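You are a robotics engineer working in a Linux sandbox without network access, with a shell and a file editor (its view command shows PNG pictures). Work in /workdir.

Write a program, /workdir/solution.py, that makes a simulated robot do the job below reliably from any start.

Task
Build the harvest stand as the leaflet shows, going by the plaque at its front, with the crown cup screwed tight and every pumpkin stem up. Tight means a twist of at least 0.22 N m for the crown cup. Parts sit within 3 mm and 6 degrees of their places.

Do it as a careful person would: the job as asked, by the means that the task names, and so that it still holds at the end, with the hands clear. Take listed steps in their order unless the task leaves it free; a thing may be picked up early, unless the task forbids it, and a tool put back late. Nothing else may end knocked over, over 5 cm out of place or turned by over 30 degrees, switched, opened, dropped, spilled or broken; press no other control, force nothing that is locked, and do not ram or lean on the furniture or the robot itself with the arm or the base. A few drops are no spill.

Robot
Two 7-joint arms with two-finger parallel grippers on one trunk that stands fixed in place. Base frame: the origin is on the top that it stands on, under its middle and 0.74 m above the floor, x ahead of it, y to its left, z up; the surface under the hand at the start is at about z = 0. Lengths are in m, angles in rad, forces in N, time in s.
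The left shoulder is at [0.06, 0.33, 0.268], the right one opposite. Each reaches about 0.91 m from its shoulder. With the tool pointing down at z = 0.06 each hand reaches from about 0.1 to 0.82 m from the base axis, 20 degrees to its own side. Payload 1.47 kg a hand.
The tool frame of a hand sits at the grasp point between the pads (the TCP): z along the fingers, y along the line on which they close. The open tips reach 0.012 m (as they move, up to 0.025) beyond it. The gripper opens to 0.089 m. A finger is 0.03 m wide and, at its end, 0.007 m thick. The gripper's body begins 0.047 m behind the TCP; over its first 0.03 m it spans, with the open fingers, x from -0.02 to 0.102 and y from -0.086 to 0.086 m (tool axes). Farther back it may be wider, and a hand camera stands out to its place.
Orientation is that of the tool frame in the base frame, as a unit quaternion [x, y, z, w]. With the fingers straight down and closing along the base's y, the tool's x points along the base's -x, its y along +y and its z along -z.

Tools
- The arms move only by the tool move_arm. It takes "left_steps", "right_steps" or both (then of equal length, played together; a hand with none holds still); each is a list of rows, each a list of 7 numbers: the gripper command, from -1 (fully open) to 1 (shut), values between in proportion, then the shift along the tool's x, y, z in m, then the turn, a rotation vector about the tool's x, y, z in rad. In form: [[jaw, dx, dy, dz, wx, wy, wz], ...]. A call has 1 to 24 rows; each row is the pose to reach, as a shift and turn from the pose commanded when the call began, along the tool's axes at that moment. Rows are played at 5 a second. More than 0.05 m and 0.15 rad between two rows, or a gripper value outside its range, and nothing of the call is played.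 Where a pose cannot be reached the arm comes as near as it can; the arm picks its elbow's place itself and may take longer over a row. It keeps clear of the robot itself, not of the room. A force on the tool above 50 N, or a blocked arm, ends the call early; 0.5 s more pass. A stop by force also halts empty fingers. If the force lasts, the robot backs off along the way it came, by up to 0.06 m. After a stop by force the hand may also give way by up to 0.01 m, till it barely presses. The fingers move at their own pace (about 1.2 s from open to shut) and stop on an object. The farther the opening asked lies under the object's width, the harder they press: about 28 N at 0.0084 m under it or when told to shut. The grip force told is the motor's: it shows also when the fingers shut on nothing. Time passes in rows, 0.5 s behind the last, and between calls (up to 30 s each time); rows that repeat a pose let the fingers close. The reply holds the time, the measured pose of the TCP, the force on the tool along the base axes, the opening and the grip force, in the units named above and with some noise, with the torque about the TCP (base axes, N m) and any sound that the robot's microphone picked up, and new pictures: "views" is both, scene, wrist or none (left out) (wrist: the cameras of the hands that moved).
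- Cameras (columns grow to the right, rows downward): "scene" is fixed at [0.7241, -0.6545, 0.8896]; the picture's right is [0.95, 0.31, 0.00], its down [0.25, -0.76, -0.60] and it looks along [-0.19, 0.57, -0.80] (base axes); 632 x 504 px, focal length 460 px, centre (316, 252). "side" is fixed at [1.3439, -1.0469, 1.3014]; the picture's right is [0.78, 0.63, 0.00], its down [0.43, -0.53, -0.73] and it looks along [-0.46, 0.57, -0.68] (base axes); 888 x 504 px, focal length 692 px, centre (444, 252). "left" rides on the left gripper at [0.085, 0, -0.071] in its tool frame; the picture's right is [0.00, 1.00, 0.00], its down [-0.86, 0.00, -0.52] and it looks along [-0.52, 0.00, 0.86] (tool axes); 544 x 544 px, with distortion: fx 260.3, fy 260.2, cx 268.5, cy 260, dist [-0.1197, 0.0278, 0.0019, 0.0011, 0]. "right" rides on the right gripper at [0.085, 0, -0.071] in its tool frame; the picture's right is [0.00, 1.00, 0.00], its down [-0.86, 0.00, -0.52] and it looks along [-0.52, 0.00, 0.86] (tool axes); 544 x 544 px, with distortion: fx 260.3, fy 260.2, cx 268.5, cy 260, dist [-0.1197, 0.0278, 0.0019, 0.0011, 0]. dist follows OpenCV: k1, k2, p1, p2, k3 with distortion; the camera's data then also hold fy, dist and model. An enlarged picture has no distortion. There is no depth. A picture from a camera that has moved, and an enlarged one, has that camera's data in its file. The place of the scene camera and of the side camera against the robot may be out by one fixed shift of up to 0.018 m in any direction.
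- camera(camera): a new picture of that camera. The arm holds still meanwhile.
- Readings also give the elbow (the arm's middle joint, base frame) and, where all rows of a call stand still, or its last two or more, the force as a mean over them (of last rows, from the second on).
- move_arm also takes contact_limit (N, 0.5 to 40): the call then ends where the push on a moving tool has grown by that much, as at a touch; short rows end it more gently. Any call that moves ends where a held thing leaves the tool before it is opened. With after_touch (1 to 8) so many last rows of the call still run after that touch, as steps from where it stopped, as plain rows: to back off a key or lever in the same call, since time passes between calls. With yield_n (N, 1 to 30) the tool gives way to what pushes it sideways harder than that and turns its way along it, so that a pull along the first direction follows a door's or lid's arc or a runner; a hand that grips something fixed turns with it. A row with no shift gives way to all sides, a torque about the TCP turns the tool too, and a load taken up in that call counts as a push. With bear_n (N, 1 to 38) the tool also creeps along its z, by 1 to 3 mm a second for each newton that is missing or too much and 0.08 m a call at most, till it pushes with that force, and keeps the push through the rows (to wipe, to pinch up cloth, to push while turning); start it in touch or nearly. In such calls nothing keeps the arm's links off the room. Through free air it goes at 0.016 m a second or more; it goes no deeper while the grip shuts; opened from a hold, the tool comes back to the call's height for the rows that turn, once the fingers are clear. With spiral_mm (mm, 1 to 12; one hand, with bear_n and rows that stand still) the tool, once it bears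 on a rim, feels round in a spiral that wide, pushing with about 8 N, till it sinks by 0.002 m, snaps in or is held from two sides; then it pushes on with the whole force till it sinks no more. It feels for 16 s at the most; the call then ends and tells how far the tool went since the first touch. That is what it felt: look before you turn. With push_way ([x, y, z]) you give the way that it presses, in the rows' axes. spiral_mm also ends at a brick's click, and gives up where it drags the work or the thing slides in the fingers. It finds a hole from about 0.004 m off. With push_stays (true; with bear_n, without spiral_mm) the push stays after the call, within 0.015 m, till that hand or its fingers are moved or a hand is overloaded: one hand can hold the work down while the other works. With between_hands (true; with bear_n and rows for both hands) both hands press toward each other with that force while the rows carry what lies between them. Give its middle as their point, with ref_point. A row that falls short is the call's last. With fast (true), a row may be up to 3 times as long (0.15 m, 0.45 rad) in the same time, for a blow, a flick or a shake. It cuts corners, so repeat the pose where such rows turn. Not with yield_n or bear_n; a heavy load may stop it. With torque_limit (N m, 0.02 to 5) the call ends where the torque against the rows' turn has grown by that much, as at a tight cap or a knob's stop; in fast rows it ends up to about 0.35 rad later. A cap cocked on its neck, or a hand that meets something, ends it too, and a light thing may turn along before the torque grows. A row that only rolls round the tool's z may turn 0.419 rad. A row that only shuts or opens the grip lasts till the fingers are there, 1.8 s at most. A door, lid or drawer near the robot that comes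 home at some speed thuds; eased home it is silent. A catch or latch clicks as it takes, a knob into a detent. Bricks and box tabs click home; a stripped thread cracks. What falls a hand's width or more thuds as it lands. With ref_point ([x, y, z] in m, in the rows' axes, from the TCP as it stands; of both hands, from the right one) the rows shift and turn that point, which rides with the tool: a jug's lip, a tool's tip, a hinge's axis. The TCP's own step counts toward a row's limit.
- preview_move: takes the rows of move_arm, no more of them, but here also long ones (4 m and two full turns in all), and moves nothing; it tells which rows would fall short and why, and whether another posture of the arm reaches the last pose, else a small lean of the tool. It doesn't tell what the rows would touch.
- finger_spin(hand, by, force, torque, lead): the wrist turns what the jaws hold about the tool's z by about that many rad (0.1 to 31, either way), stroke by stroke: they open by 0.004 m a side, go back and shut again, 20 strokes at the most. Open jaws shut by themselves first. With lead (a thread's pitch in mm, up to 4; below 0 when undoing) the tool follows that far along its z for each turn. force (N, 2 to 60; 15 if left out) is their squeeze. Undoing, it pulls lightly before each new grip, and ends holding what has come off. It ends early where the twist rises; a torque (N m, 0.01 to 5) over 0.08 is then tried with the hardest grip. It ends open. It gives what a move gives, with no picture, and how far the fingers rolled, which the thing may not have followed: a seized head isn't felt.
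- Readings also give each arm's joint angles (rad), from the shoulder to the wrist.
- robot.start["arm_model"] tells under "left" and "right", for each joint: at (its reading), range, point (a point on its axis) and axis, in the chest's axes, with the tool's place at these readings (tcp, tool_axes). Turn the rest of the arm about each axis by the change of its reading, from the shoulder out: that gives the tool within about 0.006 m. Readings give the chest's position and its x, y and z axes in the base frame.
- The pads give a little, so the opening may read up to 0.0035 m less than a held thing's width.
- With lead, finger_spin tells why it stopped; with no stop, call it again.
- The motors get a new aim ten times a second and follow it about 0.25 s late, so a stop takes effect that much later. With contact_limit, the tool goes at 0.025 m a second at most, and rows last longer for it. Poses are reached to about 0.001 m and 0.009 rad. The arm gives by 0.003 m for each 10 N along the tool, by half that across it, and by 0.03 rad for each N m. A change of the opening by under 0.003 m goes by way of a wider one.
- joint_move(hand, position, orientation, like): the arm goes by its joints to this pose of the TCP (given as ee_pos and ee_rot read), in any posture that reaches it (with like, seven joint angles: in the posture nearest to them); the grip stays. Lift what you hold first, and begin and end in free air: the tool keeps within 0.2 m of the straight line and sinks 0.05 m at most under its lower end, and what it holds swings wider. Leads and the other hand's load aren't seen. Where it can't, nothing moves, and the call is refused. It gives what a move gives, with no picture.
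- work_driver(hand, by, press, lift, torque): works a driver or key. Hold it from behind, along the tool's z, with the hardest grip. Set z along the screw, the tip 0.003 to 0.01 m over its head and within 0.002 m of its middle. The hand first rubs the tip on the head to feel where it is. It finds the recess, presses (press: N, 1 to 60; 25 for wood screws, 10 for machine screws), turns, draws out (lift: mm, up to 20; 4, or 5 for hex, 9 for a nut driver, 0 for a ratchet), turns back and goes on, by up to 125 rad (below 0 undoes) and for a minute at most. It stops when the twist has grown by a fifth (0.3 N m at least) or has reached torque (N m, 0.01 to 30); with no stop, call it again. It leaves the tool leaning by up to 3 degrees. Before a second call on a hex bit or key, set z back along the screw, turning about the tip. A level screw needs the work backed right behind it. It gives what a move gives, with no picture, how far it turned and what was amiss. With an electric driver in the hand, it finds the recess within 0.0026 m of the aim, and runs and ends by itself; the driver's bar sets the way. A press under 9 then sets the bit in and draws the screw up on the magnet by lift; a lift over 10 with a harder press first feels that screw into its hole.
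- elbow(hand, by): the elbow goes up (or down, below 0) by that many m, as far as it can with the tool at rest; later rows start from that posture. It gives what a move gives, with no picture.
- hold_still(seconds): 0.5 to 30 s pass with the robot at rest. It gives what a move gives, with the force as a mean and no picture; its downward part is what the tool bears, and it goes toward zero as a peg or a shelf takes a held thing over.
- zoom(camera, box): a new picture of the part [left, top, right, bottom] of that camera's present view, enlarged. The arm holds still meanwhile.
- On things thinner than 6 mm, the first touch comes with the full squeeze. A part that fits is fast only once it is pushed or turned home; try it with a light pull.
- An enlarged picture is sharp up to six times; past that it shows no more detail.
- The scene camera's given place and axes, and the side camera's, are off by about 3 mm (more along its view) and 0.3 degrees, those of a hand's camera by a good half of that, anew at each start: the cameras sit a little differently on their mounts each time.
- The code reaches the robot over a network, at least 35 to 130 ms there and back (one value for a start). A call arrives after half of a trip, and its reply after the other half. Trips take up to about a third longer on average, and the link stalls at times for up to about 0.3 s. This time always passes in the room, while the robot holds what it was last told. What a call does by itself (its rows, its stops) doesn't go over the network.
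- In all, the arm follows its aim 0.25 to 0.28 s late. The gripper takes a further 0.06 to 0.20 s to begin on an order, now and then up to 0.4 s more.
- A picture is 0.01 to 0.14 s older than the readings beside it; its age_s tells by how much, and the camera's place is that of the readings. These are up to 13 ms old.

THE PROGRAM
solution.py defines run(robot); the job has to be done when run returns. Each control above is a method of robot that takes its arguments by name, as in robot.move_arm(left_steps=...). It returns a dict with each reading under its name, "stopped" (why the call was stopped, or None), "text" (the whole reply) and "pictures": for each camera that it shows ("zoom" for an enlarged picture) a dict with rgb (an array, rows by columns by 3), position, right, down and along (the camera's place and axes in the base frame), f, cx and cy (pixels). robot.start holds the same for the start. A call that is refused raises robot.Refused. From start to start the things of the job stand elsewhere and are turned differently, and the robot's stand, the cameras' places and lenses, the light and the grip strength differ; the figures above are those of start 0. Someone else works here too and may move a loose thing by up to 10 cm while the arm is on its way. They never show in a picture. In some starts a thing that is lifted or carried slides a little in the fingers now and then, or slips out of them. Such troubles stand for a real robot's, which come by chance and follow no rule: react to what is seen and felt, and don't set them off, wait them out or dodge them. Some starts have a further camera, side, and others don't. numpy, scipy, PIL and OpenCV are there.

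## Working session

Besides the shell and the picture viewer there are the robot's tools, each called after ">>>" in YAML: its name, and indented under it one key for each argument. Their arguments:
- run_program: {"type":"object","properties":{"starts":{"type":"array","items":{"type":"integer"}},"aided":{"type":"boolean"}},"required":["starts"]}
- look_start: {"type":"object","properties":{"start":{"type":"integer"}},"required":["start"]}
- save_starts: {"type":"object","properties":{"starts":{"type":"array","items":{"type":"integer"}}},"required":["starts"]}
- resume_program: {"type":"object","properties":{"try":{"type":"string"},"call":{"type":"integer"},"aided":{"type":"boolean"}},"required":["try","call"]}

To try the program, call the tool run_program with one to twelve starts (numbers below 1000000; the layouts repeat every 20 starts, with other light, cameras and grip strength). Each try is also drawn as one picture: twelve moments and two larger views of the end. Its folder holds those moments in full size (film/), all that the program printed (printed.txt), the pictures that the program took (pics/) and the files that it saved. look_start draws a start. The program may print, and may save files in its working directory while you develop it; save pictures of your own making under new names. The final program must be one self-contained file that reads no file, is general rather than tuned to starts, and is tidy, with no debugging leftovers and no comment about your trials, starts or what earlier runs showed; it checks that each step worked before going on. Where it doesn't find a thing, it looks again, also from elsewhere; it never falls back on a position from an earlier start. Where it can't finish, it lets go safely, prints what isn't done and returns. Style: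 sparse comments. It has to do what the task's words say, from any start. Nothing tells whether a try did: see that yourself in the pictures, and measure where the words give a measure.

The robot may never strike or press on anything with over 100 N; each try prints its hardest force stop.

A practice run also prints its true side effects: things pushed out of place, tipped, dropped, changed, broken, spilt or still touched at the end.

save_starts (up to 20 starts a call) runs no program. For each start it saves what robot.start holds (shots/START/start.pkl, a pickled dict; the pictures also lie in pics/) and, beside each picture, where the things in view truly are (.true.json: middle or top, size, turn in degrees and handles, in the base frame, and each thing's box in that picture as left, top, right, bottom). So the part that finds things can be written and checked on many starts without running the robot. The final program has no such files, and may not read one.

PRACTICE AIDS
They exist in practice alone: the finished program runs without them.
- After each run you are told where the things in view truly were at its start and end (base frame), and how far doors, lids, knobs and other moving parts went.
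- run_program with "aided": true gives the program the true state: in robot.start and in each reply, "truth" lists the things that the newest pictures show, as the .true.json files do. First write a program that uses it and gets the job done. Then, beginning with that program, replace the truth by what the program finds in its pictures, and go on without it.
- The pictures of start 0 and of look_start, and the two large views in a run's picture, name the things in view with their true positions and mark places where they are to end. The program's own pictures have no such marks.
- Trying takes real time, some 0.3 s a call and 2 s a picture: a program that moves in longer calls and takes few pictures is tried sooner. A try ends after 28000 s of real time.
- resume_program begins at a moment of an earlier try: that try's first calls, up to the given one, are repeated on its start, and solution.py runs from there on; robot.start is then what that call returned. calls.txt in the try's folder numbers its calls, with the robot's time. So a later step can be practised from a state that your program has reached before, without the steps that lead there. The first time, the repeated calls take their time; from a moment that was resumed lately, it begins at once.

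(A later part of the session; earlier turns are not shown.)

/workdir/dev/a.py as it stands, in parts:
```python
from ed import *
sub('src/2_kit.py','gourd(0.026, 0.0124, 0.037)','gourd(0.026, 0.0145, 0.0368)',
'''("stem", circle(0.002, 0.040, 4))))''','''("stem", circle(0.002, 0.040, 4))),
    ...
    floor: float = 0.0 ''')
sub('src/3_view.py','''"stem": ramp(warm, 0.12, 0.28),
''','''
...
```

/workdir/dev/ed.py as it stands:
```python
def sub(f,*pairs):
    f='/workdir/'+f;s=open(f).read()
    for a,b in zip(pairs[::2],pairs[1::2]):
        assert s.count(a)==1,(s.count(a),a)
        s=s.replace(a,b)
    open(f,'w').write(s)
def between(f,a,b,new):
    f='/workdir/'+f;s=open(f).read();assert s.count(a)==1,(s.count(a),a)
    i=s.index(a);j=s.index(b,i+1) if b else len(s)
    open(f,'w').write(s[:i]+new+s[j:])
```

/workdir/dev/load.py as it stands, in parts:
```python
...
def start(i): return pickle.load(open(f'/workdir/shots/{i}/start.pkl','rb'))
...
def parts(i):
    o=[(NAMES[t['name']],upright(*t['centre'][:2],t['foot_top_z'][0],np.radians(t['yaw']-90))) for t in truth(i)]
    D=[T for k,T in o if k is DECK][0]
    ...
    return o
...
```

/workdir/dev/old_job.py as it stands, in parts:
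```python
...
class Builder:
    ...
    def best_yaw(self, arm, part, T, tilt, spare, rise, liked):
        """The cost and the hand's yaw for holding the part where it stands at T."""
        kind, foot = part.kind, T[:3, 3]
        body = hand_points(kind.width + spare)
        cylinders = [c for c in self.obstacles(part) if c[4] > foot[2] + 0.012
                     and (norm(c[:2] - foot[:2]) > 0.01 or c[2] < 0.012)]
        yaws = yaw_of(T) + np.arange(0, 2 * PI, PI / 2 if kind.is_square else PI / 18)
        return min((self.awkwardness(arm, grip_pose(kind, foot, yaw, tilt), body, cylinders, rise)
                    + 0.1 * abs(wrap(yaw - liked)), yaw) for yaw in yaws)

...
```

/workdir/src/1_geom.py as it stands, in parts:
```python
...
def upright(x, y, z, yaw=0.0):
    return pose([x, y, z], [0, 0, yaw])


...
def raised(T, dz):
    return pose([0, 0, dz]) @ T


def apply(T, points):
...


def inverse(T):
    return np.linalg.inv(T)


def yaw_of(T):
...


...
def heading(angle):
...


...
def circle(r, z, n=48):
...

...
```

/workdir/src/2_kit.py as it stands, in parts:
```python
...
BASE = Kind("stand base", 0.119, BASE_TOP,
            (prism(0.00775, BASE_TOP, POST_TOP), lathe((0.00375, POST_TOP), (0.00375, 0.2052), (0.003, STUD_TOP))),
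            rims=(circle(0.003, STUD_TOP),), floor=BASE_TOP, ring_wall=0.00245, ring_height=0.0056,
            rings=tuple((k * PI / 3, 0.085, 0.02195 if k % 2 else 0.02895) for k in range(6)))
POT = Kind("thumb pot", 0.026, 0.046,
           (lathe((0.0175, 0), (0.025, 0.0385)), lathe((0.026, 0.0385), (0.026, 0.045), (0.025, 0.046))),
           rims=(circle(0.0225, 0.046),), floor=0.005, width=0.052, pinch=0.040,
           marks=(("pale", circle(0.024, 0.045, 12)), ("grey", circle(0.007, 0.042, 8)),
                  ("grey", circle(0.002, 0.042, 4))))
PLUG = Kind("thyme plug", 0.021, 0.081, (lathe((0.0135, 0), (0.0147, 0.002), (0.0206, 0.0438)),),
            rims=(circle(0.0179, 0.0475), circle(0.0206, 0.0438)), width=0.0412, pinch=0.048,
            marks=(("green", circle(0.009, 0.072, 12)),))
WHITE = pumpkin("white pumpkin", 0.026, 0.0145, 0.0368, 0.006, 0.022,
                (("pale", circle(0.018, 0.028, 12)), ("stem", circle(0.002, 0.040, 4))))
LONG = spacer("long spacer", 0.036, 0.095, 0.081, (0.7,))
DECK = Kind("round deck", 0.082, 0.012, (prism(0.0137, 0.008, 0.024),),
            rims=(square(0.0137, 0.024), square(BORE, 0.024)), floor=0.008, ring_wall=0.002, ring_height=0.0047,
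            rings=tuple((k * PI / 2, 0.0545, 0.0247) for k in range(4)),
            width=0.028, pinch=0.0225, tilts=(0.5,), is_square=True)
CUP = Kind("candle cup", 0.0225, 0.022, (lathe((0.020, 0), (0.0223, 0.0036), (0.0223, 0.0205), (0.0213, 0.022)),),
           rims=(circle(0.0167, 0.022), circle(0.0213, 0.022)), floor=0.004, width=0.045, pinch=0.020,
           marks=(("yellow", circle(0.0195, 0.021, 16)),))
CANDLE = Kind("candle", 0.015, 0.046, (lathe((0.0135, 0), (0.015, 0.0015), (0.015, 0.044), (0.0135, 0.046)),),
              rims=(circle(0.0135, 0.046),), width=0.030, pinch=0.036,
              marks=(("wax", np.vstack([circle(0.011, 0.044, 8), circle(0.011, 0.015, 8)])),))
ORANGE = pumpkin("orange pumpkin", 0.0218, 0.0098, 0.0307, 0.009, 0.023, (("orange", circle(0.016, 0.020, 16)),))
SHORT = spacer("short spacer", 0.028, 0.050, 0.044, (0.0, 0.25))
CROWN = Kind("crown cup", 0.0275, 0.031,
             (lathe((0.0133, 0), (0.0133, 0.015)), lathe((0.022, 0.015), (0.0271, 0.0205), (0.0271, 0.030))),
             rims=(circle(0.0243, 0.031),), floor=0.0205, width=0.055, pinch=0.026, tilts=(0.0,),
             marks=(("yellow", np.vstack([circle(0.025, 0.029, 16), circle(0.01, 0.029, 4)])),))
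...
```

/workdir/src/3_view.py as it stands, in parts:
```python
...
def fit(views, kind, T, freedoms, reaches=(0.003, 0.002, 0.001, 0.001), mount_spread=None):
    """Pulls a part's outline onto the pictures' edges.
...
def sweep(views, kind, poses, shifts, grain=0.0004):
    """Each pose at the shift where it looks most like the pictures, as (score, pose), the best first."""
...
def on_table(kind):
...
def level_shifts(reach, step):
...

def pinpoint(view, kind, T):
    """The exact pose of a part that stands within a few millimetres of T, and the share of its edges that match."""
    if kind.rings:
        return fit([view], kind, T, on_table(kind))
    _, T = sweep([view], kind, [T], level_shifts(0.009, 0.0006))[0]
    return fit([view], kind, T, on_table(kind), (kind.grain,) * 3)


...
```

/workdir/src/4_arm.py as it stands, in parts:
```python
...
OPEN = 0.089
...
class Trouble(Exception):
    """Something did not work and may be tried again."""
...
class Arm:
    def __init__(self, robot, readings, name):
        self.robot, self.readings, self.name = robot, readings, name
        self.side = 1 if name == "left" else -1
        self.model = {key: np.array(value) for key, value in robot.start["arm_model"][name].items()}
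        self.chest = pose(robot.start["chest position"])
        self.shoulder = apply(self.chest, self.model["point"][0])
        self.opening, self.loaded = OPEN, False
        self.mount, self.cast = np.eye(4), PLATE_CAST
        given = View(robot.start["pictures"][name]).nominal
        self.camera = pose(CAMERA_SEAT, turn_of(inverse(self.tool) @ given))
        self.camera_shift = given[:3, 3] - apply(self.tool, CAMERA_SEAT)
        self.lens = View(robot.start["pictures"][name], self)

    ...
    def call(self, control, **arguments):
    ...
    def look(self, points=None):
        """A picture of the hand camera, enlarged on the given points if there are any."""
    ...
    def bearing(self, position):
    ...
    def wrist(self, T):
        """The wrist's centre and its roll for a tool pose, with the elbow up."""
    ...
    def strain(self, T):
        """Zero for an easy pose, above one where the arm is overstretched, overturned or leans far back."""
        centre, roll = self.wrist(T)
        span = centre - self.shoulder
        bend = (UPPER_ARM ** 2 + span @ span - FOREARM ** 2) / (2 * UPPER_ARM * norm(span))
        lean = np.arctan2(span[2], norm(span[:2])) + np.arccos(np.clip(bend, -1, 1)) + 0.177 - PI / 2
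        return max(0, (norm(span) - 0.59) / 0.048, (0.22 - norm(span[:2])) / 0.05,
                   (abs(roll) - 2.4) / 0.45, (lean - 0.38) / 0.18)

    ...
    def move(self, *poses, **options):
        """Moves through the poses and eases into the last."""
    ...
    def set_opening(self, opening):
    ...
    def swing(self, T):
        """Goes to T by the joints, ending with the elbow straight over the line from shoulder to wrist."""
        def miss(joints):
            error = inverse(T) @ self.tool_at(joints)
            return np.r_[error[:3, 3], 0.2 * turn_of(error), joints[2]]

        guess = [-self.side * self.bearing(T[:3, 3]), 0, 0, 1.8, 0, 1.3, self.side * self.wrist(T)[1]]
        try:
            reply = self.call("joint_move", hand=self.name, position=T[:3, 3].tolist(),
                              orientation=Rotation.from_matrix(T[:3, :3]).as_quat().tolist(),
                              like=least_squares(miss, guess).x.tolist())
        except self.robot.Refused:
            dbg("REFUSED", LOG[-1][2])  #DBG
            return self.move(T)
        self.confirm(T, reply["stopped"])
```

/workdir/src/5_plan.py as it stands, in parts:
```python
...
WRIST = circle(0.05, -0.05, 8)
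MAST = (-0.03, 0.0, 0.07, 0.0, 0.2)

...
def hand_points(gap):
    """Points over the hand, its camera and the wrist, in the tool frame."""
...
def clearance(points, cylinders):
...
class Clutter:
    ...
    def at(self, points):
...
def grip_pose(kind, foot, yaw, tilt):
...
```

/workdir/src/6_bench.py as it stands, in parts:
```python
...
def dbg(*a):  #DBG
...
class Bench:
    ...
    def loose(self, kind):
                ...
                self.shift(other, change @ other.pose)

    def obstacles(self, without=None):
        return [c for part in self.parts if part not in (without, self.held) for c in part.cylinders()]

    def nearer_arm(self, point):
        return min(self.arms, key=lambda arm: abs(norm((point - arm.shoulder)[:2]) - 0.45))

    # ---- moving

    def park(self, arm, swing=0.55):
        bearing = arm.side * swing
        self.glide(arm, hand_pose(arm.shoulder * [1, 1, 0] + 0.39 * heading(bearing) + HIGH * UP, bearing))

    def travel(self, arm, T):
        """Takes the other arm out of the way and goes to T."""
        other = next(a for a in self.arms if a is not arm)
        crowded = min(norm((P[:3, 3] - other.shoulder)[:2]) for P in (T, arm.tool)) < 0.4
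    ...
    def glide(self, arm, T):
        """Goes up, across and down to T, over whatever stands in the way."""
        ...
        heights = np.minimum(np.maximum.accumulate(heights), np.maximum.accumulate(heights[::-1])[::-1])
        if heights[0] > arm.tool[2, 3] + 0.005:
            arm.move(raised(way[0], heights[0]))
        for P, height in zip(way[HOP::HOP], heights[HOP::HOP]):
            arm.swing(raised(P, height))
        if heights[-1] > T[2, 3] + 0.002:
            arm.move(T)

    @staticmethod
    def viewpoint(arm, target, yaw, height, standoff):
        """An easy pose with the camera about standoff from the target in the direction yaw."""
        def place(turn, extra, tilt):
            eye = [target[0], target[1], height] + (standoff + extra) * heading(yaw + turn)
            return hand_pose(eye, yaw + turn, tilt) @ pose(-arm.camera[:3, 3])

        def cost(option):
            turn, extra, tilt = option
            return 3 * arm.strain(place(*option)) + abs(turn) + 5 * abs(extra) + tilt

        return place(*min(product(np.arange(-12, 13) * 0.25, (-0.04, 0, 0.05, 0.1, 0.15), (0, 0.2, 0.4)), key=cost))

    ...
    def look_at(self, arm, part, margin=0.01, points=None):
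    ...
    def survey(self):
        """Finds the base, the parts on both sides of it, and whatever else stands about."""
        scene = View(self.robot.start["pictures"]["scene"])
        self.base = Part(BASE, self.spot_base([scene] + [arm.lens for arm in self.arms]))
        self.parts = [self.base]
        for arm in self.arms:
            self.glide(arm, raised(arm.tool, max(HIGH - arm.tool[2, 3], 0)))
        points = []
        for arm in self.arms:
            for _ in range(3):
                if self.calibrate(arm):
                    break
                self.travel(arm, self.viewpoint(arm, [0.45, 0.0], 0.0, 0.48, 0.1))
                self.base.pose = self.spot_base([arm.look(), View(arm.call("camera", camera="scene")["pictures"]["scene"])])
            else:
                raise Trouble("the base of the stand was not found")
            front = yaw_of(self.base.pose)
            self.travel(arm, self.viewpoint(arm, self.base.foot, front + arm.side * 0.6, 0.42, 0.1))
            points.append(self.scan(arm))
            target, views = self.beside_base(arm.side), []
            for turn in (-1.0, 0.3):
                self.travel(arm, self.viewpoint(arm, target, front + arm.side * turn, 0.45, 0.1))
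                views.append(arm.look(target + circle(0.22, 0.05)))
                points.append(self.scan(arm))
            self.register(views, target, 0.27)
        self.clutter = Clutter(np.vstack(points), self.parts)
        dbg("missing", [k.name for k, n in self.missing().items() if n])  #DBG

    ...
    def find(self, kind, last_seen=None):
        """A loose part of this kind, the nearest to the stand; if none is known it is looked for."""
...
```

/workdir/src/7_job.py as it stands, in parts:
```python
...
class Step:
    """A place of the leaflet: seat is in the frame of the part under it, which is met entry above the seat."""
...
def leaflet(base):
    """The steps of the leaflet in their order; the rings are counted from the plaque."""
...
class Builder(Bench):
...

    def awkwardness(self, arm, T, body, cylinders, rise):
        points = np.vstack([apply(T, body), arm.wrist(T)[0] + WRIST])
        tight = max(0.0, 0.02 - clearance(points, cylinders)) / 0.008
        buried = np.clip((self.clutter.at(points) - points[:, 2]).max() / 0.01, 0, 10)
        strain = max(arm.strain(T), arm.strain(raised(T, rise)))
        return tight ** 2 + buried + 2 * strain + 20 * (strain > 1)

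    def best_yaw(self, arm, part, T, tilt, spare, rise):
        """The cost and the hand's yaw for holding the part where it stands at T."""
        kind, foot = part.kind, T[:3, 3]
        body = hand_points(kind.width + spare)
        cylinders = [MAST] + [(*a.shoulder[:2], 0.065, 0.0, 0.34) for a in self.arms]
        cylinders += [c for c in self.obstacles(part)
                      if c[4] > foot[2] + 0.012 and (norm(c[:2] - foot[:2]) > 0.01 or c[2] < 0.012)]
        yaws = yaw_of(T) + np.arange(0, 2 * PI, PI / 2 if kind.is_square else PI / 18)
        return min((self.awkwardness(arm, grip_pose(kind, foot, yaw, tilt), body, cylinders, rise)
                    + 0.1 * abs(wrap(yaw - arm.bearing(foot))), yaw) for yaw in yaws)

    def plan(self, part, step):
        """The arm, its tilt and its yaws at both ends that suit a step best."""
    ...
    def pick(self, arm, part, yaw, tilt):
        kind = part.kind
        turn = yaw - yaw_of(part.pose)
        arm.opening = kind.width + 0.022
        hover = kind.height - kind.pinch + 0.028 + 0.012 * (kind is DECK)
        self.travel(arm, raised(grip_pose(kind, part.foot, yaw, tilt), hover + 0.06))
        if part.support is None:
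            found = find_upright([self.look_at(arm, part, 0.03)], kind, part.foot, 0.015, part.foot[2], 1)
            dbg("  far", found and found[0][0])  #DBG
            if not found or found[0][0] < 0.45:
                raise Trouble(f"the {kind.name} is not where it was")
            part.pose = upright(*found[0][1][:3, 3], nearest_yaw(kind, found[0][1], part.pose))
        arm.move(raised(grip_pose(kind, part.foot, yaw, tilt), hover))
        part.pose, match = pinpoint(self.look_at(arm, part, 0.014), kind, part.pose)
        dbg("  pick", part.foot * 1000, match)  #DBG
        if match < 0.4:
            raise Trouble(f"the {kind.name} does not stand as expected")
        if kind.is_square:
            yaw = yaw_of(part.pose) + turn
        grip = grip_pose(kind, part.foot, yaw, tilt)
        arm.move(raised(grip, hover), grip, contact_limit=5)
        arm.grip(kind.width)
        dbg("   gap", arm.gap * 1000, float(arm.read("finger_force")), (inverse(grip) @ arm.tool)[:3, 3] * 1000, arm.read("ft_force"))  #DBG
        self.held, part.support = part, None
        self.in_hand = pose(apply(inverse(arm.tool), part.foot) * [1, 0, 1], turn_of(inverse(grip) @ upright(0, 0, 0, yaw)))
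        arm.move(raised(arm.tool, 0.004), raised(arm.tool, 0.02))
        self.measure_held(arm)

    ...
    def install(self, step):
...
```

```bash
cd /workdir; d=$(ls -d runs/* | tail -1); echo $d; cut -c1-170 $d/dbg.txt
```

```text
runs/021_start17
7 crown -0.26 -30.0 1.16 2.64 every row is in reach
8 crown -0.26 0.0 1.02 2.49 every row is in reach
9 crown -0.26 30.0 1.16 2.64 every row is in reach
10 crown -0.4 -30.0 0.45 1.88 every row is in reach
11 crown -0.4 0.0 0.27 1.68 every row is in reach
12 crown -0.4 30.0 0.45 1.88 every row is in reach
13 crown -0.55 -30.0 0.0 1.09 every row is in reach
14 crown -0.55 0.0 0.0 0.86 every row is in reach
15 crown -0.55 30.0 0.0 1.09 every row is in reach
16 crown 0.33 -155.0 1.04 2.21 every row is in reach
17 crown 0.33 -135.0 1.01 2.48 every row is in reach
18 crown 0.33 135.0 1.01 2.48 every row is in reach
19 crown 0.33 155.0 1.04 2.21 every row is in reach
20 crown 0.5 -155.0 1.12 1.28 every row is in reach
21 crown 0.5 -135.0 0.69 1.63 every row is in reach
22 crown 0.5 135.0 0.69 1.63 every row is in reach
23 crown 0.5 155.0 1.12 1.28 every row is in reach
24 crown 0.7 -155.0 1.16 1.16 every row is in reach
25 crown 0.7 -135.0 0.79 0.79 every row is in reach
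26 crown 0.7 135.0 0.79 0.79 every row is in reach
27 crown 0.7 155.0 1.16 1.16 every row is in reach
29 candle -0.26 -30.0 1.83 3.35 every row is in reach
30 candle -0.26 0.0 1.66 3.2 every row is in reach
31 candle -0.26 30.0 1.83 3.35 every row is in reach
32 candle -0.4 -30.0 1.07 2.55 every row is in reach
33 candle -0.4 0.0 0.9 2.36 every row is in reach
34 candle -0.4 30.0 1.07 2.55 every row is in reach
35 candle -0.55 -30.0 0.31 1.73 every row is in reach
36 candle -0.55 0.0 0.11 1.52 every row is in reach
37 candle -0.55 30.0 0.31 1.73 every row is in reach
38 candle 0.33 -155.0 1.39 2.9 every row is in reach
39 candle 0.33 -135.0 1.62 3.16 every row is in reach
40 candle 0.33 135.0 1.62 3.16 every row is in reach
41 candle 0.33 155.0 1.39 2.9 every row is in reach
42 candle 0.5 -155.0 1.16 1.94 every row is in reach
43 candle 0.5 -135.0 0.81 2.27 every row is in reach
44 candle 0.5 135.0 0.81 2.27 every row is in reach
45 candle 0.5 155.0 1.16 1.94 every row is in reach
46 candle 0.7 -155.0 1.21 1.21 every row is in reach
47 candle 0.7 -135.0 0.87 1.24 every row is in reach
48 candle 0.7 135.0 0.87 1.24 every row is in reach
49 candle 0.7 155.0 1.21 1.21 every row is in reach
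52 short -0.26 23.41 2.17 3.41 every row is in reach
53 short -0.4 23.41 1.11 2.6 every row is in reach
54 short -0.55 23.41 0.34 1.76 every row is in reach
55 short 0.33 -156.59 1.51 3.0 every row is in reach
56 short 0.5 -156.59 1.2 2.04 every row is in reach
57 short 0.7 -156.59 1.25 1.25 every row is in reach
58 short 0.7 113.41 0.55 1.97 every row is in reach
```

```bash
cd /workdir/dev && cat > e.py <<'E'
from ed import *
sub('src/2_kit.py','''marks=(("wax", np.vstack([circle(0.011, 0.044, 8), circle(0.011, 0.015, 8)])),))''','''marks=(("yellow", circle(0.011, 0.015, 8)), ("wax", circle(0.010, 0.045, 8))))''')
sub('src/3_view.py','''def pinpoint(view, kind, T):
    """The exact pose of a part that stands within a few millimetres of T, and the share of its edges that match."""
    if kind.rings:
        return fit([view], kind, T, on_table(kind))
    _, T = sweep([view], kind, [T], level_shifts(0.009, 0.0006))[0]
''','''def pinpoint(view, kind, T, reach=0.009):
    """The exact pose of a part that stands within reach of T, and the share of its edges that match."""
    if kind.rings:
        return fit([view], kind, T, on_table(kind), np.geomspace(reach / 3, 0.001, 5))
    _, T = sweep([view], kind, [T], level_shifts(reach, 0.0006))[0]
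''')
sub('src/4_arm.py','''        self.opening, self.loaded = OPEN, False
''','''        self.opening, self.loaded = OPEN, False
        self.room_behind = 0.0
''','(lean - 0.38) / 0.18','(lean - 0.38 - self.room_behind) / 0.18','''        except self.robot.Refused:
            dbg("REFUSED", LOG[-1][2])  #DBG
            return self.move(T)
''','''        except self.robot.Refused as refusal:
            raise Trouble(f"the {self.name} arm found no way: {refusal}") from None
''')
sub('src/5_plan.py','MAST = (-0.03, 0.0, 0.07, 0.0, 0.2)','MAST = (-0.03, 0.0, 0.07, 0.0, 1.0)')
between('src/7_job.py','    def awkwardness(','    def best_yaw(','')
sub('src/7_job.py','''        cylinders = [MAST] + [(*a.shoulder[:2], 0.065, 0.0, 0.34) for a in self.arms]
        cylinders += [c for c in self.obstacles(part)
                      if c[4]''','''        cylinders = [c for c in self.obstacles(part)
                     if c[4]''')
between('src/7_job.py','        if part.support is None:\n            found','        dbg("  pick"','''        part.pose, match = pinpoint(self.look_at(arm, part, 0.03), kind, part.pose, 0.018)
        dbg("  far", match)  #DBG
        if match > 0.45:
            arm.move(raised(grip_pose(kind, part.foot, yaw, tilt), hover))
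            part.pose, match = pinpoint(self.look_at(arm, part, 0.014), kind, part.pose)
''')
sub('src/7_job.py','''        if match < 0.4:
            raise Trouble(f"the {kind.name} does not stand as expected")''','''        if match <= 0.45:
            raise Trouble(f"the {kind.name} is not where it was")''')
sub('src/6_bench.py','''    # ---- moving
''','''    def awkwardness(self, arm, T, body, cylinders, rise=0.0):
        """A cost for a pose that is cramped, or is hard to reach there or that much higher."""
        robot = [MAST] + [(*a.shoulder[:2], *((0.065, 0.0, 0.34) if a is arm else (0.13, 0.0, 0.7))) for a in self.arms]
        points = np.vstack([apply(T, body), arm.wrist(T)[0] + WRIST])
        tight = max(0.0, 0.02 - clearance(points, robot + cylinders)) / 0.008
        buried = np.clip((self.clutter.at(points) - points[:, 2]).max() / 0.01, 0, 10) if self.clutter else 0.0
        strain = max(arm.strain(T), arm.strain(raised(T, rise)))
        return tight ** 2 + buried + 2 * strain + 20 * (strain > 1)

    # ---- moving
''','''    @staticmethod
    def viewpoint(arm, target''','''    def viewpoint(self, arm, target''','''            return 3 * arm.strain(place(*option)) + abs(turn) + 5 * abs(extra) + tilt

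''','''            return 1.5 * self.awkwardness(arm, place(*option), body, self.obstacles()) + abs(turn) + 5 * abs(extra) + tilt

        body = hand_points(OPEN)
''','''            front = yaw_of(self.base.pose)
''','''            front = yaw_of(self.base.pose)
            arm.room_behind = max((arm.shoulder - other.shoulder) @ heading(front) for other in self.arms)
''')
E
python3 e.py; cat > job2.py <<'E'


def run(robot):
    import pickle
    b=Builder(robot);rng=np.random.default_rng(int(robot.start['pictures']['scene']['rgb'].sum())%10000)
    base=Step(BASE);steps=leaflet(base);b.survey();base.part=b.base
    drops=[];upper=rng.random()<.55
    def tru(p,T):
        return None
    for step in steps:
        K=step.kind
        if upper and K in(POT,PLUG,WHITE):continue
        if not upper and K is DECK:continue
        try:
            if step.under.part and (K in(LONG,DECK) and upper or K not in(LONG,SHORT,CROWN) and rng.random()<.35):
                b.install(step);continue
            if not b.loose(K):continue
            if not upper and K in(CUP,CANDLE,ORANGE) and rng.random()<.5:continue
            part=b.find(K)
            if not step.under.part:step=Step(K,base,np.array([.05,0,.13 if K is not PLUG else .04]),.02)
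            arm,tilt,y0,y1=b.plan(part,step)
            b.pick(arm,part,y0,tilt)
            goal=raised(step.goal@upright(0,0,0,y1-yaw_of(step.goal))@inverse(b.in_hand),step.entry+.05)
            hops=[arm.tool];sw,mv=arm.swing,arm.move
            other=[a for a in b.arms if a is not arm][0];b.park(other)
            arm.swing=arm.move=lambda T:hops.append(T)
            b.glide(arm,goal);arm.swing,arm.move=sw,mv
            k=rng.integers(2,len(hops)) if len(hops)>2 else 1
            arm.move(hops[1])
            for T in hops[2:k]:arm.swing(T)
            way=between(arm.tool,hops[k],8);n=rng.integers(0,4)
            rows=arm.rows(way)
            for r in list(rows.values())[0][n:]:r[0]=-1
            arm.loaded=False;arm.opening=OPEN
            arm.call('move_arm',fast=True,**rows);arm.call('hold_still',seconds=3)
            b.held=None;b.parts.remove(part)
            c=(way[n+1]@b.in_hand)[:3,3];idx=[]
            for yaw in arm.bearing(c)+np.array([-1.8,0,1.8]):
                b.travel(arm,b.viewpoint(arm,c,yaw,.39,.11))
                arm.look(c*[1,1,0]+circle(.19,.04));idx.append(len(LOG)-1)
            drops.append(dict(kind=K.name,c=c,idx=idx,parts=[(p.kind.name,p.pose,p.support is not None) for p in b.parts]))
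            pickle.dump(drops,open('drops.pkl','wb'))
        except (Trouble,GiveUp) as e:
            dbg('T',str(e))
            for a in b.arms:a.set_opening(OPEN)
            b.held=None
E
cd ..; sh dev/mk.sh dev/job2.py
```

```text
(no output)
```

>>> run_program:
  starts: [0,2,3,4,5,6,7,9]
  aided: true

```text
start 0: the program ran to its end; ended at 591 s after 389 calls; force stops 0; side effects: harvest candle0 on the floor; picture: runs/022_start0/film.png
truly, at the start (base frame, m): stand base middle [0.475, -0.045, 0.103], turned 90.0 degrees; thumb pot middle [0.586, -0.462, 0.031], turned 94.0 degrees; thyme plug middle [0.497, -0.467, 0.049], turned 94.0 degrees; baby pumpkin middle [0.397, -0.474, 0.029], turned 94.0 degrees; thumb pot middle [0.58, -0.367, 0.031], turned 94.0 degrees; thyme plug middle [0.491, -0.372, 0.049], turned 94.0 degrees; baby pumpkin middle [0.391, -0.379, 0.029], turned 134.0 degrees; thumb pot middle [0.574, -0.272, 0.031], turned 94.0 degrees; thyme plug middle [0.485, -0.277, 0.049], turned 94.0 degrees; baby pumpkin middle [0.385, -0.284, 0.029], turned 174.0 degrees; long spacer middle [0.347, 0.382, 0.056], turned 90.0 degrees; short spacer middle [0.417, 0.382, 0.033], turned 90.0 degrees; round deck middle [0.404, 0.242, 0.02], turned 90.0 degrees; candle cup middle [0.522, 0.157, 0.019], turned 90.0 degrees; beeswax candle middle [0.522, 0.305, 0.031], turned 90.0 degrees; candle cup middle [0.522, 0.232, 0.019], turned 90.0 degrees
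truly, at the end (base frame, m): stand base middle [0.475, -0.045, 0.103], turned 90.0 degrees; thumb pot middle [0.582, -0.46, 0.031], turned 95.0 degrees; thyme plug middle [0.575, -0.363, 0.028], turned 136.0 degrees; baby pumpkin middle [0.433, -0.126, 0.046], turned -155.0 degrees; thumb pot middle [0.39, -0.045, 0.047], turned 153.0 degrees; thyme plug middle [0.408, -0.175, 0.019], turned -152.0 degrees; baby pumpkin middle [0.433, 0.028, 0.045], turned 173.0 degrees; thumb pot middle [0.554, -0.168, 0.022], turned 49.0 degrees; thyme plug middle [0.542, -0.261, 0.028], turned 76.0 degrees; baby pumpkin middle [0.56, -0.046, 0.045], turned -67.0 degrees; long spacer middle [0.361, 0.3, 0.037], turned 154.0 degrees; short spacer middle [0.31, 0.176, 0.036], turned 70.0 degrees; round deck middle [0.404, 0.242, 0.02], turned 90.0 degrees; candle cup middle [0.526, 0.093, 0.011], turned 64.0 degrees; beeswax candle middle [0.942, -0.025, -0.725], turned 54.0 degrees; candle cup middle [0.522, 0.228, 0.019], turned 97.0 degrees
real 766 cpu 28

start 2: the program ran to its end; ended at 557 s after 409 calls; force stops 0; side effects: harvest orange0 on the floor; picture: runs/022_start2/film.png
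truly, at the start (base frame, m): stand base middle [0.487, -0.04, 0.103], turned 90.0 degrees; thumb pot middle [0.594, -0.448, 0.031], turned 95.0 degrees; thyme plug middle [0.505, -0.456, 0.049], turned 95.0 degrees; baby pumpkin middle [0.405, -0.465, 0.029], turned 95.0 degrees; thumb pot middle [0.585, -0.354, 0.031], turned 95.0 degrees; thyme plug middle [0.496, -0.361, 0.049], turned 95.0 degrees; baby pumpkin middle [0.396, -0.371, 0.029], turned 135.0 degrees; thumb pot middle [0.577, -0.259, 0.031], turned 95.0 degrees; thyme plug middle [0.488, -0.267, 0.049], turned 95.0 degrees; baby pumpkin middle [0.388, -0.276, 0.029], turned 175.0 degrees; long spacer middle [0.346, 0.364, 0.056], turned 90.0 degrees; short spacer middle [0.416, 0.364, 0.033], turned 90.0 degrees; round deck middle [0.403, 0.224, 0.02], turned 90.0 degrees; candle cup middle [0.521, 0.139, 0.019], turned 90.0 degrees; beeswax candle middle [0.521, 0.287, 0.031], turned 90.0 degrees; candle cup middle [0.521, 0.214, 0.019], turned 90.0 degrees
truly, at the end (base frame, m): stand base middle [0.487, -0.04, 0.103], turned 90.0 degrees; thumb pot middle [0.594, -0.448, 0.031], turned 95.0 degrees; thyme plug middle [0.505, -0.456, 0.049], turned 95.0 degrees; baby pumpkin middle [0.405, -0.465, 0.029], turned 95.0 degrees; thumb pot middle [0.585, -0.354, 0.031], turned 95.0 degrees; thyme plug middle [0.496, -0.361, 0.049], turned 95.0 degrees; baby pumpkin middle [0.396, -0.371, 0.029], turned 135.0 degrees; thumb pot middle [0.577, -0.259, 0.031], turned 95.0 degrees; thyme plug middle [0.488, -0.267, 0.049], turned 95.0 degrees; baby pumpkin middle [0.388, -0.276, 0.029], turned 175.0 degrees; long spacer middle [0.487, -0.041, 0.072], turned 180.0 degrees; short spacer middle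 [0.501, 0.115, 0.022], turned 93.0 degrees; round deck middle [0.487, -0.041, 0.131], turned -180.0 degrees; candle cup middle [0.487, 0.014, 0.138], turned 65.0 degrees; beeswax candle middle [0.546, -0.04, 0.15], turned 130.0 degrees; candle cup middle [0.488, -0.095, 0.138], turned 50.0 degrees
the left hand is empty; trying again
the left arm was stopped: stopped in row 1 (left hand): the force on the tool changed by as much as was asked; the commanded pose now lies on the row's line, as far along as the tool got; trying again
the left arm was stopped: stopped in row 1 (left hand): the force on the tool changed by as much as was asked; the commanded pose now lies on the row's line, as far along as the tool got; trying again
the left arm was stopped: stopped in row 1 (left hand): the force on the tool changed by as much as was asked; the commanded pose now lies on the row's line, as far along as the tool got; trying again
the left arm was stopped: stopped in row 1 (left hand): the force on the tool changed by as much as was asked; the commanded pose now lies on the row's line, as far along as the tool got; trying again
the left arm was stopped: stopped in row 1 (left hand): the force on the tool changed by as much as was asked; the commanded pose now lies on the row's line, as far along as the tool got; trying again
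the left arm was stopped: stopped in row 1 (left hand): the force on the tool changed by as much as was asked; the commanded pose now lies on the row's line, as far along as the tool got; trying again
real 770 cpu 33

start 3: the program ran to its end; ended at 416 s after 288 calls; force stops 0; side effects: none; picture: runs/022_start3/film.png
truly, at the start (base frame, m): stand base middle [0.507, -0.046, 0.103], turned 89.0 degrees; thumb pot middle [0.604, -0.439, 0.031], turned 93.0 degrees; thyme plug middle [0.515, -0.444, 0.049], turned 93.0 degrees; baby pumpkin middle [0.414, -0.45, 0.029], turned 93.0 degrees; thumb pot middle [0.599, -0.345, 0.031], turned 93.0 degrees; thyme plug middle [0.509, -0.349, 0.049], turned 93.0 degrees; baby pumpkin middle [0.409, -0.355, 0.029], turned 133.0 degrees; thumb pot middle [0.593, -0.25, 0.031], turned 93.0 degrees; thyme plug middle [0.504, -0.254, 0.049], turned 93.0 degrees; baby pumpkin middle [0.404, -0.26, 0.029], turned 173.0 degrees; long spacer middle [0.354, 0.368, 0.056], turned 90.0 degrees; short spacer middle [0.424, 0.367, 0.033], turned 90.0 degrees; round deck middle [0.411, 0.227, 0.02], turned 90.0 degrees; candle cup middle [0.528, 0.142, 0.019], turned 90.0 degrees; beeswax candle middle [0.529, 0.29, 0.031], turned 90.0 degrees; candle cup middle [0.529, 0.217, 0.019], turned 90.0 degrees
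truly, at the end (base frame, m): stand base middle [0.507, -0.046, 0.103], turned 89.0 degrees; thumb pot middle [0.604, -0.439, 0.031], turned 93.0 degrees; thyme plug middle [0.515, -0.444, 0.049], turned 93.0 degrees; baby pumpkin middle [0.414, -0.45, 0.029], turned 93.0 degrees; thumb pot middle [0.599, -0.345, 0.031], turned 93.0 degrees; thyme plug middle [0.509, -0.349, 0.049], turned 93.0 degrees; baby pumpkin middle [0.409, -0.355, 0.029], turned 133.0 degrees; thumb pot middle [0.593, -0.25, 0.031], turned 93.0 degrees; thyme plug middle [0.504, -0.254, 0.049], turned 93.0 degrees; baby pumpkin middle [0.404, -0.26, 0.029], turned 173.0 degrees; long spacer middle [0.507, -0.047, 0.072], turned 179.0 degrees; short spacer middle [0.424, 0.367, 0.033], turned 90.0 degrees; round deck middle [0.507, -0.047, 0.131], turned 179.0 degrees; candle cup middle [0.508, 0.007, 0.138], turned 62.0 degrees; beeswax candle middle [0.559, -0.047, 0.15], turned 126.0 degrees; candle cup middle [0.506, -0.101, 0.138], turned 49.0 degrees
real 621 cpu 22

start 4: the program ran to its end; ended at 584 s after 405 calls; force stops 0; side effects: harvest orange1 on the floor; picture: runs/022_start4/film.png
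truly, at the start (base frame, m): stand base middle [0.482, -0.047, 0.103], turned 91.0 degrees; thumb pot middle [0.582, -0.43, 0.031], turned 92.0 degrees; thyme plug middle [0.493, -0.433, 0.049], turned 92.0 degrees; baby pumpkin middle [0.393, -0.437, 0.029], turned 92.0 degrees; thumb pot middle [0.579, -0.335, 0.031], turned 92.0 degrees; thyme plug middle [0.49, -0.338, 0.049], turned 92.0 degrees; baby pumpkin middle [0.389, -0.342, 0.029], turned 132.0 degrees; thumb pot middle [0.575, -0.24, 0.031], turned 92.0 degrees; thyme plug middle [0.486, -0.243, 0.049], turned 92.0 degrees; baby pumpkin middle [0.386, -0.247, 0.029], turned 172.0 degrees; long spacer middle [0.368, 0.377, 0.056], turned 86.0 degrees; short spacer middle [0.438, 0.372, 0.033], turned 86.0 degrees; round deck middle [0.414, 0.233, 0.02], turned 86.0 degrees; candle cup middle [0.526, 0.14, 0.019], turned 86.0 degrees; beeswax candle middle [0.537, 0.287, 0.031], turned 86.0 degrees; candle cup middle [0.531, 0.215, 0.019], turned 86.0 degrees
truly, at the end (base frame, m): stand base middle [0.482, -0.047, 0.103], turned 91.0 degrees; thumb pot middle [0.526, -0.119, 0.047], turned 85.0 degrees; thyme plug middle [0.536, -0.204, 0.049], turned 94.0 degrees; baby pumpkin middle [0.435, -0.195, 0.029], turned 162.0 degrees; thumb pot middle [0.316, -0.161, 0.021], turned -4.0 degrees; thyme plug middle [0.524, -0.322, 0.031], turned 120.0 degrees; baby pumpkin middle [0.452, 0.018, 0.047], turned -139.0 degrees; thumb pot middle [0.523, 0.028, 0.047], turned 84.0 degrees; thyme plug middle [0.505, -0.027, 0.044], turned 12.0 degrees; baby pumpkin middle [0.369, -0.139, 0.024], turned -59.0 degrees; long spacer middle [0.539, 0.26, 0.037], turned 101.0 degrees; short spacer middle [0.497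, 0.065, 0.049], turned 91.0 degrees; round deck middle [0.414, 0.233, 0.02], turned 86.0 degrees; candle cup middle [0.524, 0.089, 0.016], turned 78.0 degrees; beeswax candle middle [0.531, 0.297, 0.035], turned 83.0 degrees; candle cup middle [0.532, 0.213, 0.019], turned 86.0 degrees
real 759 cpu 28

start 5: the program ran to its end; ended at 457 s after 321 calls; force stops 0; side effects: none; picture: runs/022_start5/film.png
truly, at the start (base frame, m): stand base middle [0.49, -0.045, 0.103], turned 89.0 degrees; thumb pot middle [0.593, -0.436, 0.031], turned 92.0 degrees; thyme plug middle [0.504, -0.438, 0.049], turned 92.0 degrees; baby pumpkin middle [0.404, -0.442, 0.029], turned 92.0 degrees; thumb pot middle [0.59, -0.341, 0.031], turned 92.0 degrees; thyme plug middle [0.501, -0.343, 0.049], turned 92.0 degrees; baby pumpkin middle [0.401, -0.347, 0.029], turned 132.0 degrees; thumb pot middle [0.588, -0.246, 0.031], turned 92.0 degrees; thyme plug middle [0.499, -0.249, 0.049], turned 92.0 degrees; baby pumpkin middle [0.398, -0.251, 0.029], turned 172.0 degrees; long spacer middle [0.351, 0.363, 0.056], turned 93.0 degrees; short spacer middle [0.421, 0.366, 0.033], turned 93.0 degrees; round deck middle [0.414, 0.225, 0.02], turned 93.0 degrees; candle cup middle [0.536, 0.146, 0.019], turned 93.0 degrees; beeswax candle middle [0.529, 0.294, 0.031], turned 93.0 degrees; candle cup middle [0.533, 0.221, 0.019], turned 93.0 degrees
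truly, at the end (base frame, m): stand base middle [0.49, -0.045, 0.103], turned 89.0 degrees; thumb pot middle [0.593, -0.436, 0.031], turned 92.0 degrees; thyme plug middle [0.504, -0.438, 0.049], turned 92.0 degrees; baby pumpkin middle [0.404, -0.442, 0.029], turned 92.0 degrees; thumb pot middle [0.59, -0.341, 0.031], turned 92.0 degrees; thyme plug middle [0.501, -0.343, 0.049], turned 92.0 degrees; baby pumpkin middle [0.401, -0.347, 0.029], turned 132.0 degrees; thumb pot middle [0.588, -0.246, 0.031], turned 92.0 degrees; thyme plug middle [0.499, -0.249, 0.049], turned 92.0 degrees; baby pumpkin middle [0.398, -0.251, 0.029], turned 172.0 degrees; long spacer middle [0.49, -0.045, 0.072], turned 178.0 degrees; short spacer middle [0.416, 0.294, 0.022], turned 68.0 degrees; round deck middle [0.49, -0.045, 0.131], turned 178.0 degrees; candle cup middle [0.493, 0.008, 0.138], turned 61.0 degrees; beeswax candle middle [0.492, 0.008, 0.154], turned 42.0 degrees; candle cup middle [0.487, -0.099, 0.138], turned 13.0 degrees
the candle cup is not where it was; trying again
real 697 cpu 23

start 6: the program ran to its end; ended at 458 s after 303 calls; force stops 0; side effects: none; picture: runs/022_start6/film.png
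truly, at the start (base frame, m): stand base middle [0.503, -0.048, 0.103], turned 88.0 degrees; thumb pot middle [0.588, -0.482, 0.031], turned 87.0 degrees; thyme plug middle [0.499, -0.476, 0.049], turned 87.0 degrees; baby pumpkin middle [0.398, -0.471, 0.029], turned 87.0 degrees; thumb pot middle [0.593, -0.387, 0.031], turned 87.0 degrees; thyme plug middle [0.504, -0.381, 0.049], turned 87.0 degrees; baby pumpkin middle [0.404, -0.376, 0.029], turned 127.0 degrees; thumb pot middle [0.599, -0.292, 0.031], turned 87.0 degrees; thyme plug middle [0.51, -0.286, 0.049], turned 87.0 degrees; baby pumpkin middle [0.41, -0.28, 0.029], turned 167.0 degrees; long spacer middle [0.346, 0.379, 0.056], turned 91.0 degrees; short spacer middle [0.416, 0.381, 0.033], turned 91.0 degrees; round deck middle [0.406, 0.24, 0.02], turned 91.0 degrees; candle cup middle [0.526, 0.158, 0.019], turned 91.0 degrees; beeswax candle middle [0.522, 0.306, 0.031], turned 91.0 degrees; candle cup middle [0.524, 0.233, 0.019], turned 91.0 degrees
truly, at the end (base frame, m): stand base middle [0.503, -0.048, 0.103], turned 87.0 degrees; thumb pot middle [0.588, -0.482, 0.031], turned 87.0 degrees; thyme plug middle [0.499, -0.476, 0.049], turned 87.0 degrees; baby pumpkin middle [0.398, -0.471, 0.029], turned 87.0 degrees; thumb pot middle [0.593, -0.387, 0.031], turned 87.0 degrees; thyme plug middle [0.504, -0.381, 0.049], turned 87.0 degrees; baby pumpkin middle [0.404, -0.376, 0.029], turned 127.0 degrees; thumb pot middle [0.599, -0.292, 0.031], turned 87.0 degrees; thyme plug middle [0.51, -0.286, 0.049], turned 87.0 degrees; baby pumpkin middle [0.41, -0.28, 0.029], turned 167.0 degrees; long spacer middle [0.503, -0.048, 0.072], turned 177.0 degrees; short spacer middle [0.431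, 0.355, 0.033], turned 89.0 degrees; round deck middle [0.502, -0.048, 0.131], turned 178.0 degrees; candle cup middle [0.505, 0.007, 0.138], turned 68.0 degrees; beeswax candle middle [0.27, 0.183, 0.015], turned 12.0 degrees; candle cup middle [0.5, -0.102, 0.138], turned 50.0 degrees
the left arm was stopped: stopped in row 5 (left hand): the force on the tool changed by as much as was asked; the commanded pose now lies on the row's line, as far along as the tool got; trying again
real 714 cpu 23

start 7: the program ran to its end; ended at 399 s after 285 calls; force stops 0; side effects: none; picture: runs/022_start7/film.png
truly, at the start (base frame, m): stand base middle [0.453, -0.044, 0.103], turned 95.0 degrees; thumb pot middle [0.595, -0.444, 0.031], turned 93.0 degrees; thyme plug middle [0.506, -0.449, 0.049], turned 93.0 degrees; baby pumpkin middle [0.406, -0.454, 0.029], turned 93.0 degrees; thumb pot middle [0.59, -0.349, 0.031], turned 93.0 degrees; thyme plug middle [0.501, -0.354, 0.049], turned 93.0 degrees; baby pumpkin middle [0.401, -0.359, 0.029], turned 133.0 degrees; thumb pot middle [0.585, -0.255, 0.031], turned 93.0 degrees; thyme plug middle [0.496, -0.259, 0.049], turned 93.0 degrees; baby pumpkin middle [0.396, -0.264, 0.029], turned 173.0 degrees; long spacer middle [0.35, 0.365, 0.056], turned 90.0 degrees; short spacer middle [0.42, 0.365, 0.033], turned 90.0 degrees; round deck middle [0.407, 0.225, 0.02], turned 90.0 degrees; candle cup middle [0.525, 0.14, 0.019], turned 90.0 degrees; beeswax candle middle [0.525, 0.288, 0.031], turned 90.0 degrees; candle cup middle [0.525, 0.215, 0.019], turned 90.0 degrees
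truly, at the end (base frame, m): stand base middle [0.453, -0.044, 0.103], turned 95.0 degrees; thumb pot middle [0.595, -0.444, 0.031], turned 93.0 degrees; thyme plug middle [0.506, -0.449, 0.049], turned 93.0 degrees; baby pumpkin middle [0.406, -0.454, 0.029], turned 93.0 degrees; thumb pot middle [0.59, -0.349, 0.031], turned 93.0 degrees; thyme plug middle [0.501, -0.354, 0.049], turned 93.0 degrees; baby pumpkin middle [0.401, -0.359, 0.029], turned 133.0 degrees; thumb pot middle [0.585, -0.255, 0.031], turned 93.0 degrees; thyme plug middle [0.496, -0.259, 0.049], turned 93.0 degrees; baby pumpkin middle [0.396, -0.264, 0.029], turned 173.0 degrees; long spacer middle [0.453, -0.045, 0.072], turned 94.0 degrees; short spacer middle [0.432, 0.339, 0.033], turned 77.0 degrees; round deck middle [0.453, -0.045, 0.131], turned 95.0 degrees; candle cup middle [0.448, 0.009, 0.138], turned 75.0 degrees; beeswax candle middle [0.487, 0.085, 0.026], turned 64.0 degrees; candle cup middle [0.457, -0.099, 0.138], turned 59.0 degrees
real 556 cpu 22

start 9: the program ran to its end; ended at 605 s after 419 calls; force stops 0; side effects: harvest cup0 on the floor; harvest cup1 on the floor; picture: runs/022_start9/film.png
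truly, at the start (base frame, m): stand base middle [0.479, -0.046, 0.103], turned 92.0 degrees; thumb pot middle [0.594, -0.433, 0.031], turned 92.0 degrees; thyme plug middle [0.505, -0.436, 0.049], turned 92.0 degrees; baby pumpkin middle [0.405, -0.441, 0.029], turned 92.0 degrees; thumb pot middle [0.59, -0.338, 0.031], turned 92.0 degrees; thyme plug middle [0.501, -0.341, 0.049], turned 92.0 degrees; baby pumpkin middle [0.401, -0.346, 0.029], turned 132.0 degrees; thumb pot middle [0.586, -0.243, 0.031], turned 92.0 degrees; thyme plug middle [0.497, -0.246, 0.049], turned 92.0 degrees; baby pumpkin middle [0.397, -0.25, 0.029], turned 172.0 degrees; long spacer middle [0.35, 0.365, 0.056], turned 90.0 degrees; short spacer middle [0.42, 0.365, 0.033], turned 90.0 degrees; round deck middle [0.407, 0.225, 0.02], turned 90.0 degrees; candle cup middle [0.525, 0.14, 0.019], turned 90.0 degrees; beeswax candle middle [0.525, 0.288, 0.031], turned 90.0 degrees; candle cup middle [0.525, 0.215, 0.019], turned 90.0 degrees
truly, at the end (base frame, m): stand base middle [0.479, -0.046, 0.103], turned 92.0 degrees; thumb pot middle [0.523, -0.118, 0.047], turned 86.0 degrees; thyme plug middle [0.646, -0.473, 0.027], turned 124.0 degrees; baby pumpkin middle [0.44, -0.23, 0.029], turned 128.0 degrees; thumb pot middle [0.441, -0.068, 0.045], turned 67.0 degrees; thyme plug middle [0.639, -0.153, 0.02], turned -53.0 degrees; baby pumpkin middle [0.433, 0.025, 0.045], turned -116.0 degrees; thumb pot middle [0.517, 0.079, 0.041], turned -142.0 degrees; thyme plug middle [0.496, -0.004, 0.043], turned -119.0 degrees; baby pumpkin middle [0.391, -0.239, 0.029], turned 160.0 degrees; long spacer middle [0.369, 0.386, 0.033], turned 15.0 degrees; short spacer middle [0.458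, 0.335, 0.022], turned 18.0 degrees; round deck middle [0.407, 0.225, 0.02], turned 90.0 degrees; candle cup middle [1.383, 0.109, -0.729], turned 94.0 degrees; beeswax candle middle [0.553, -0.048, 0.043], turned 129.0 degrees; candle cup middle [0.598, -0.647, -0.718], turned 63.0 degrees
real 843 cpu 28
```

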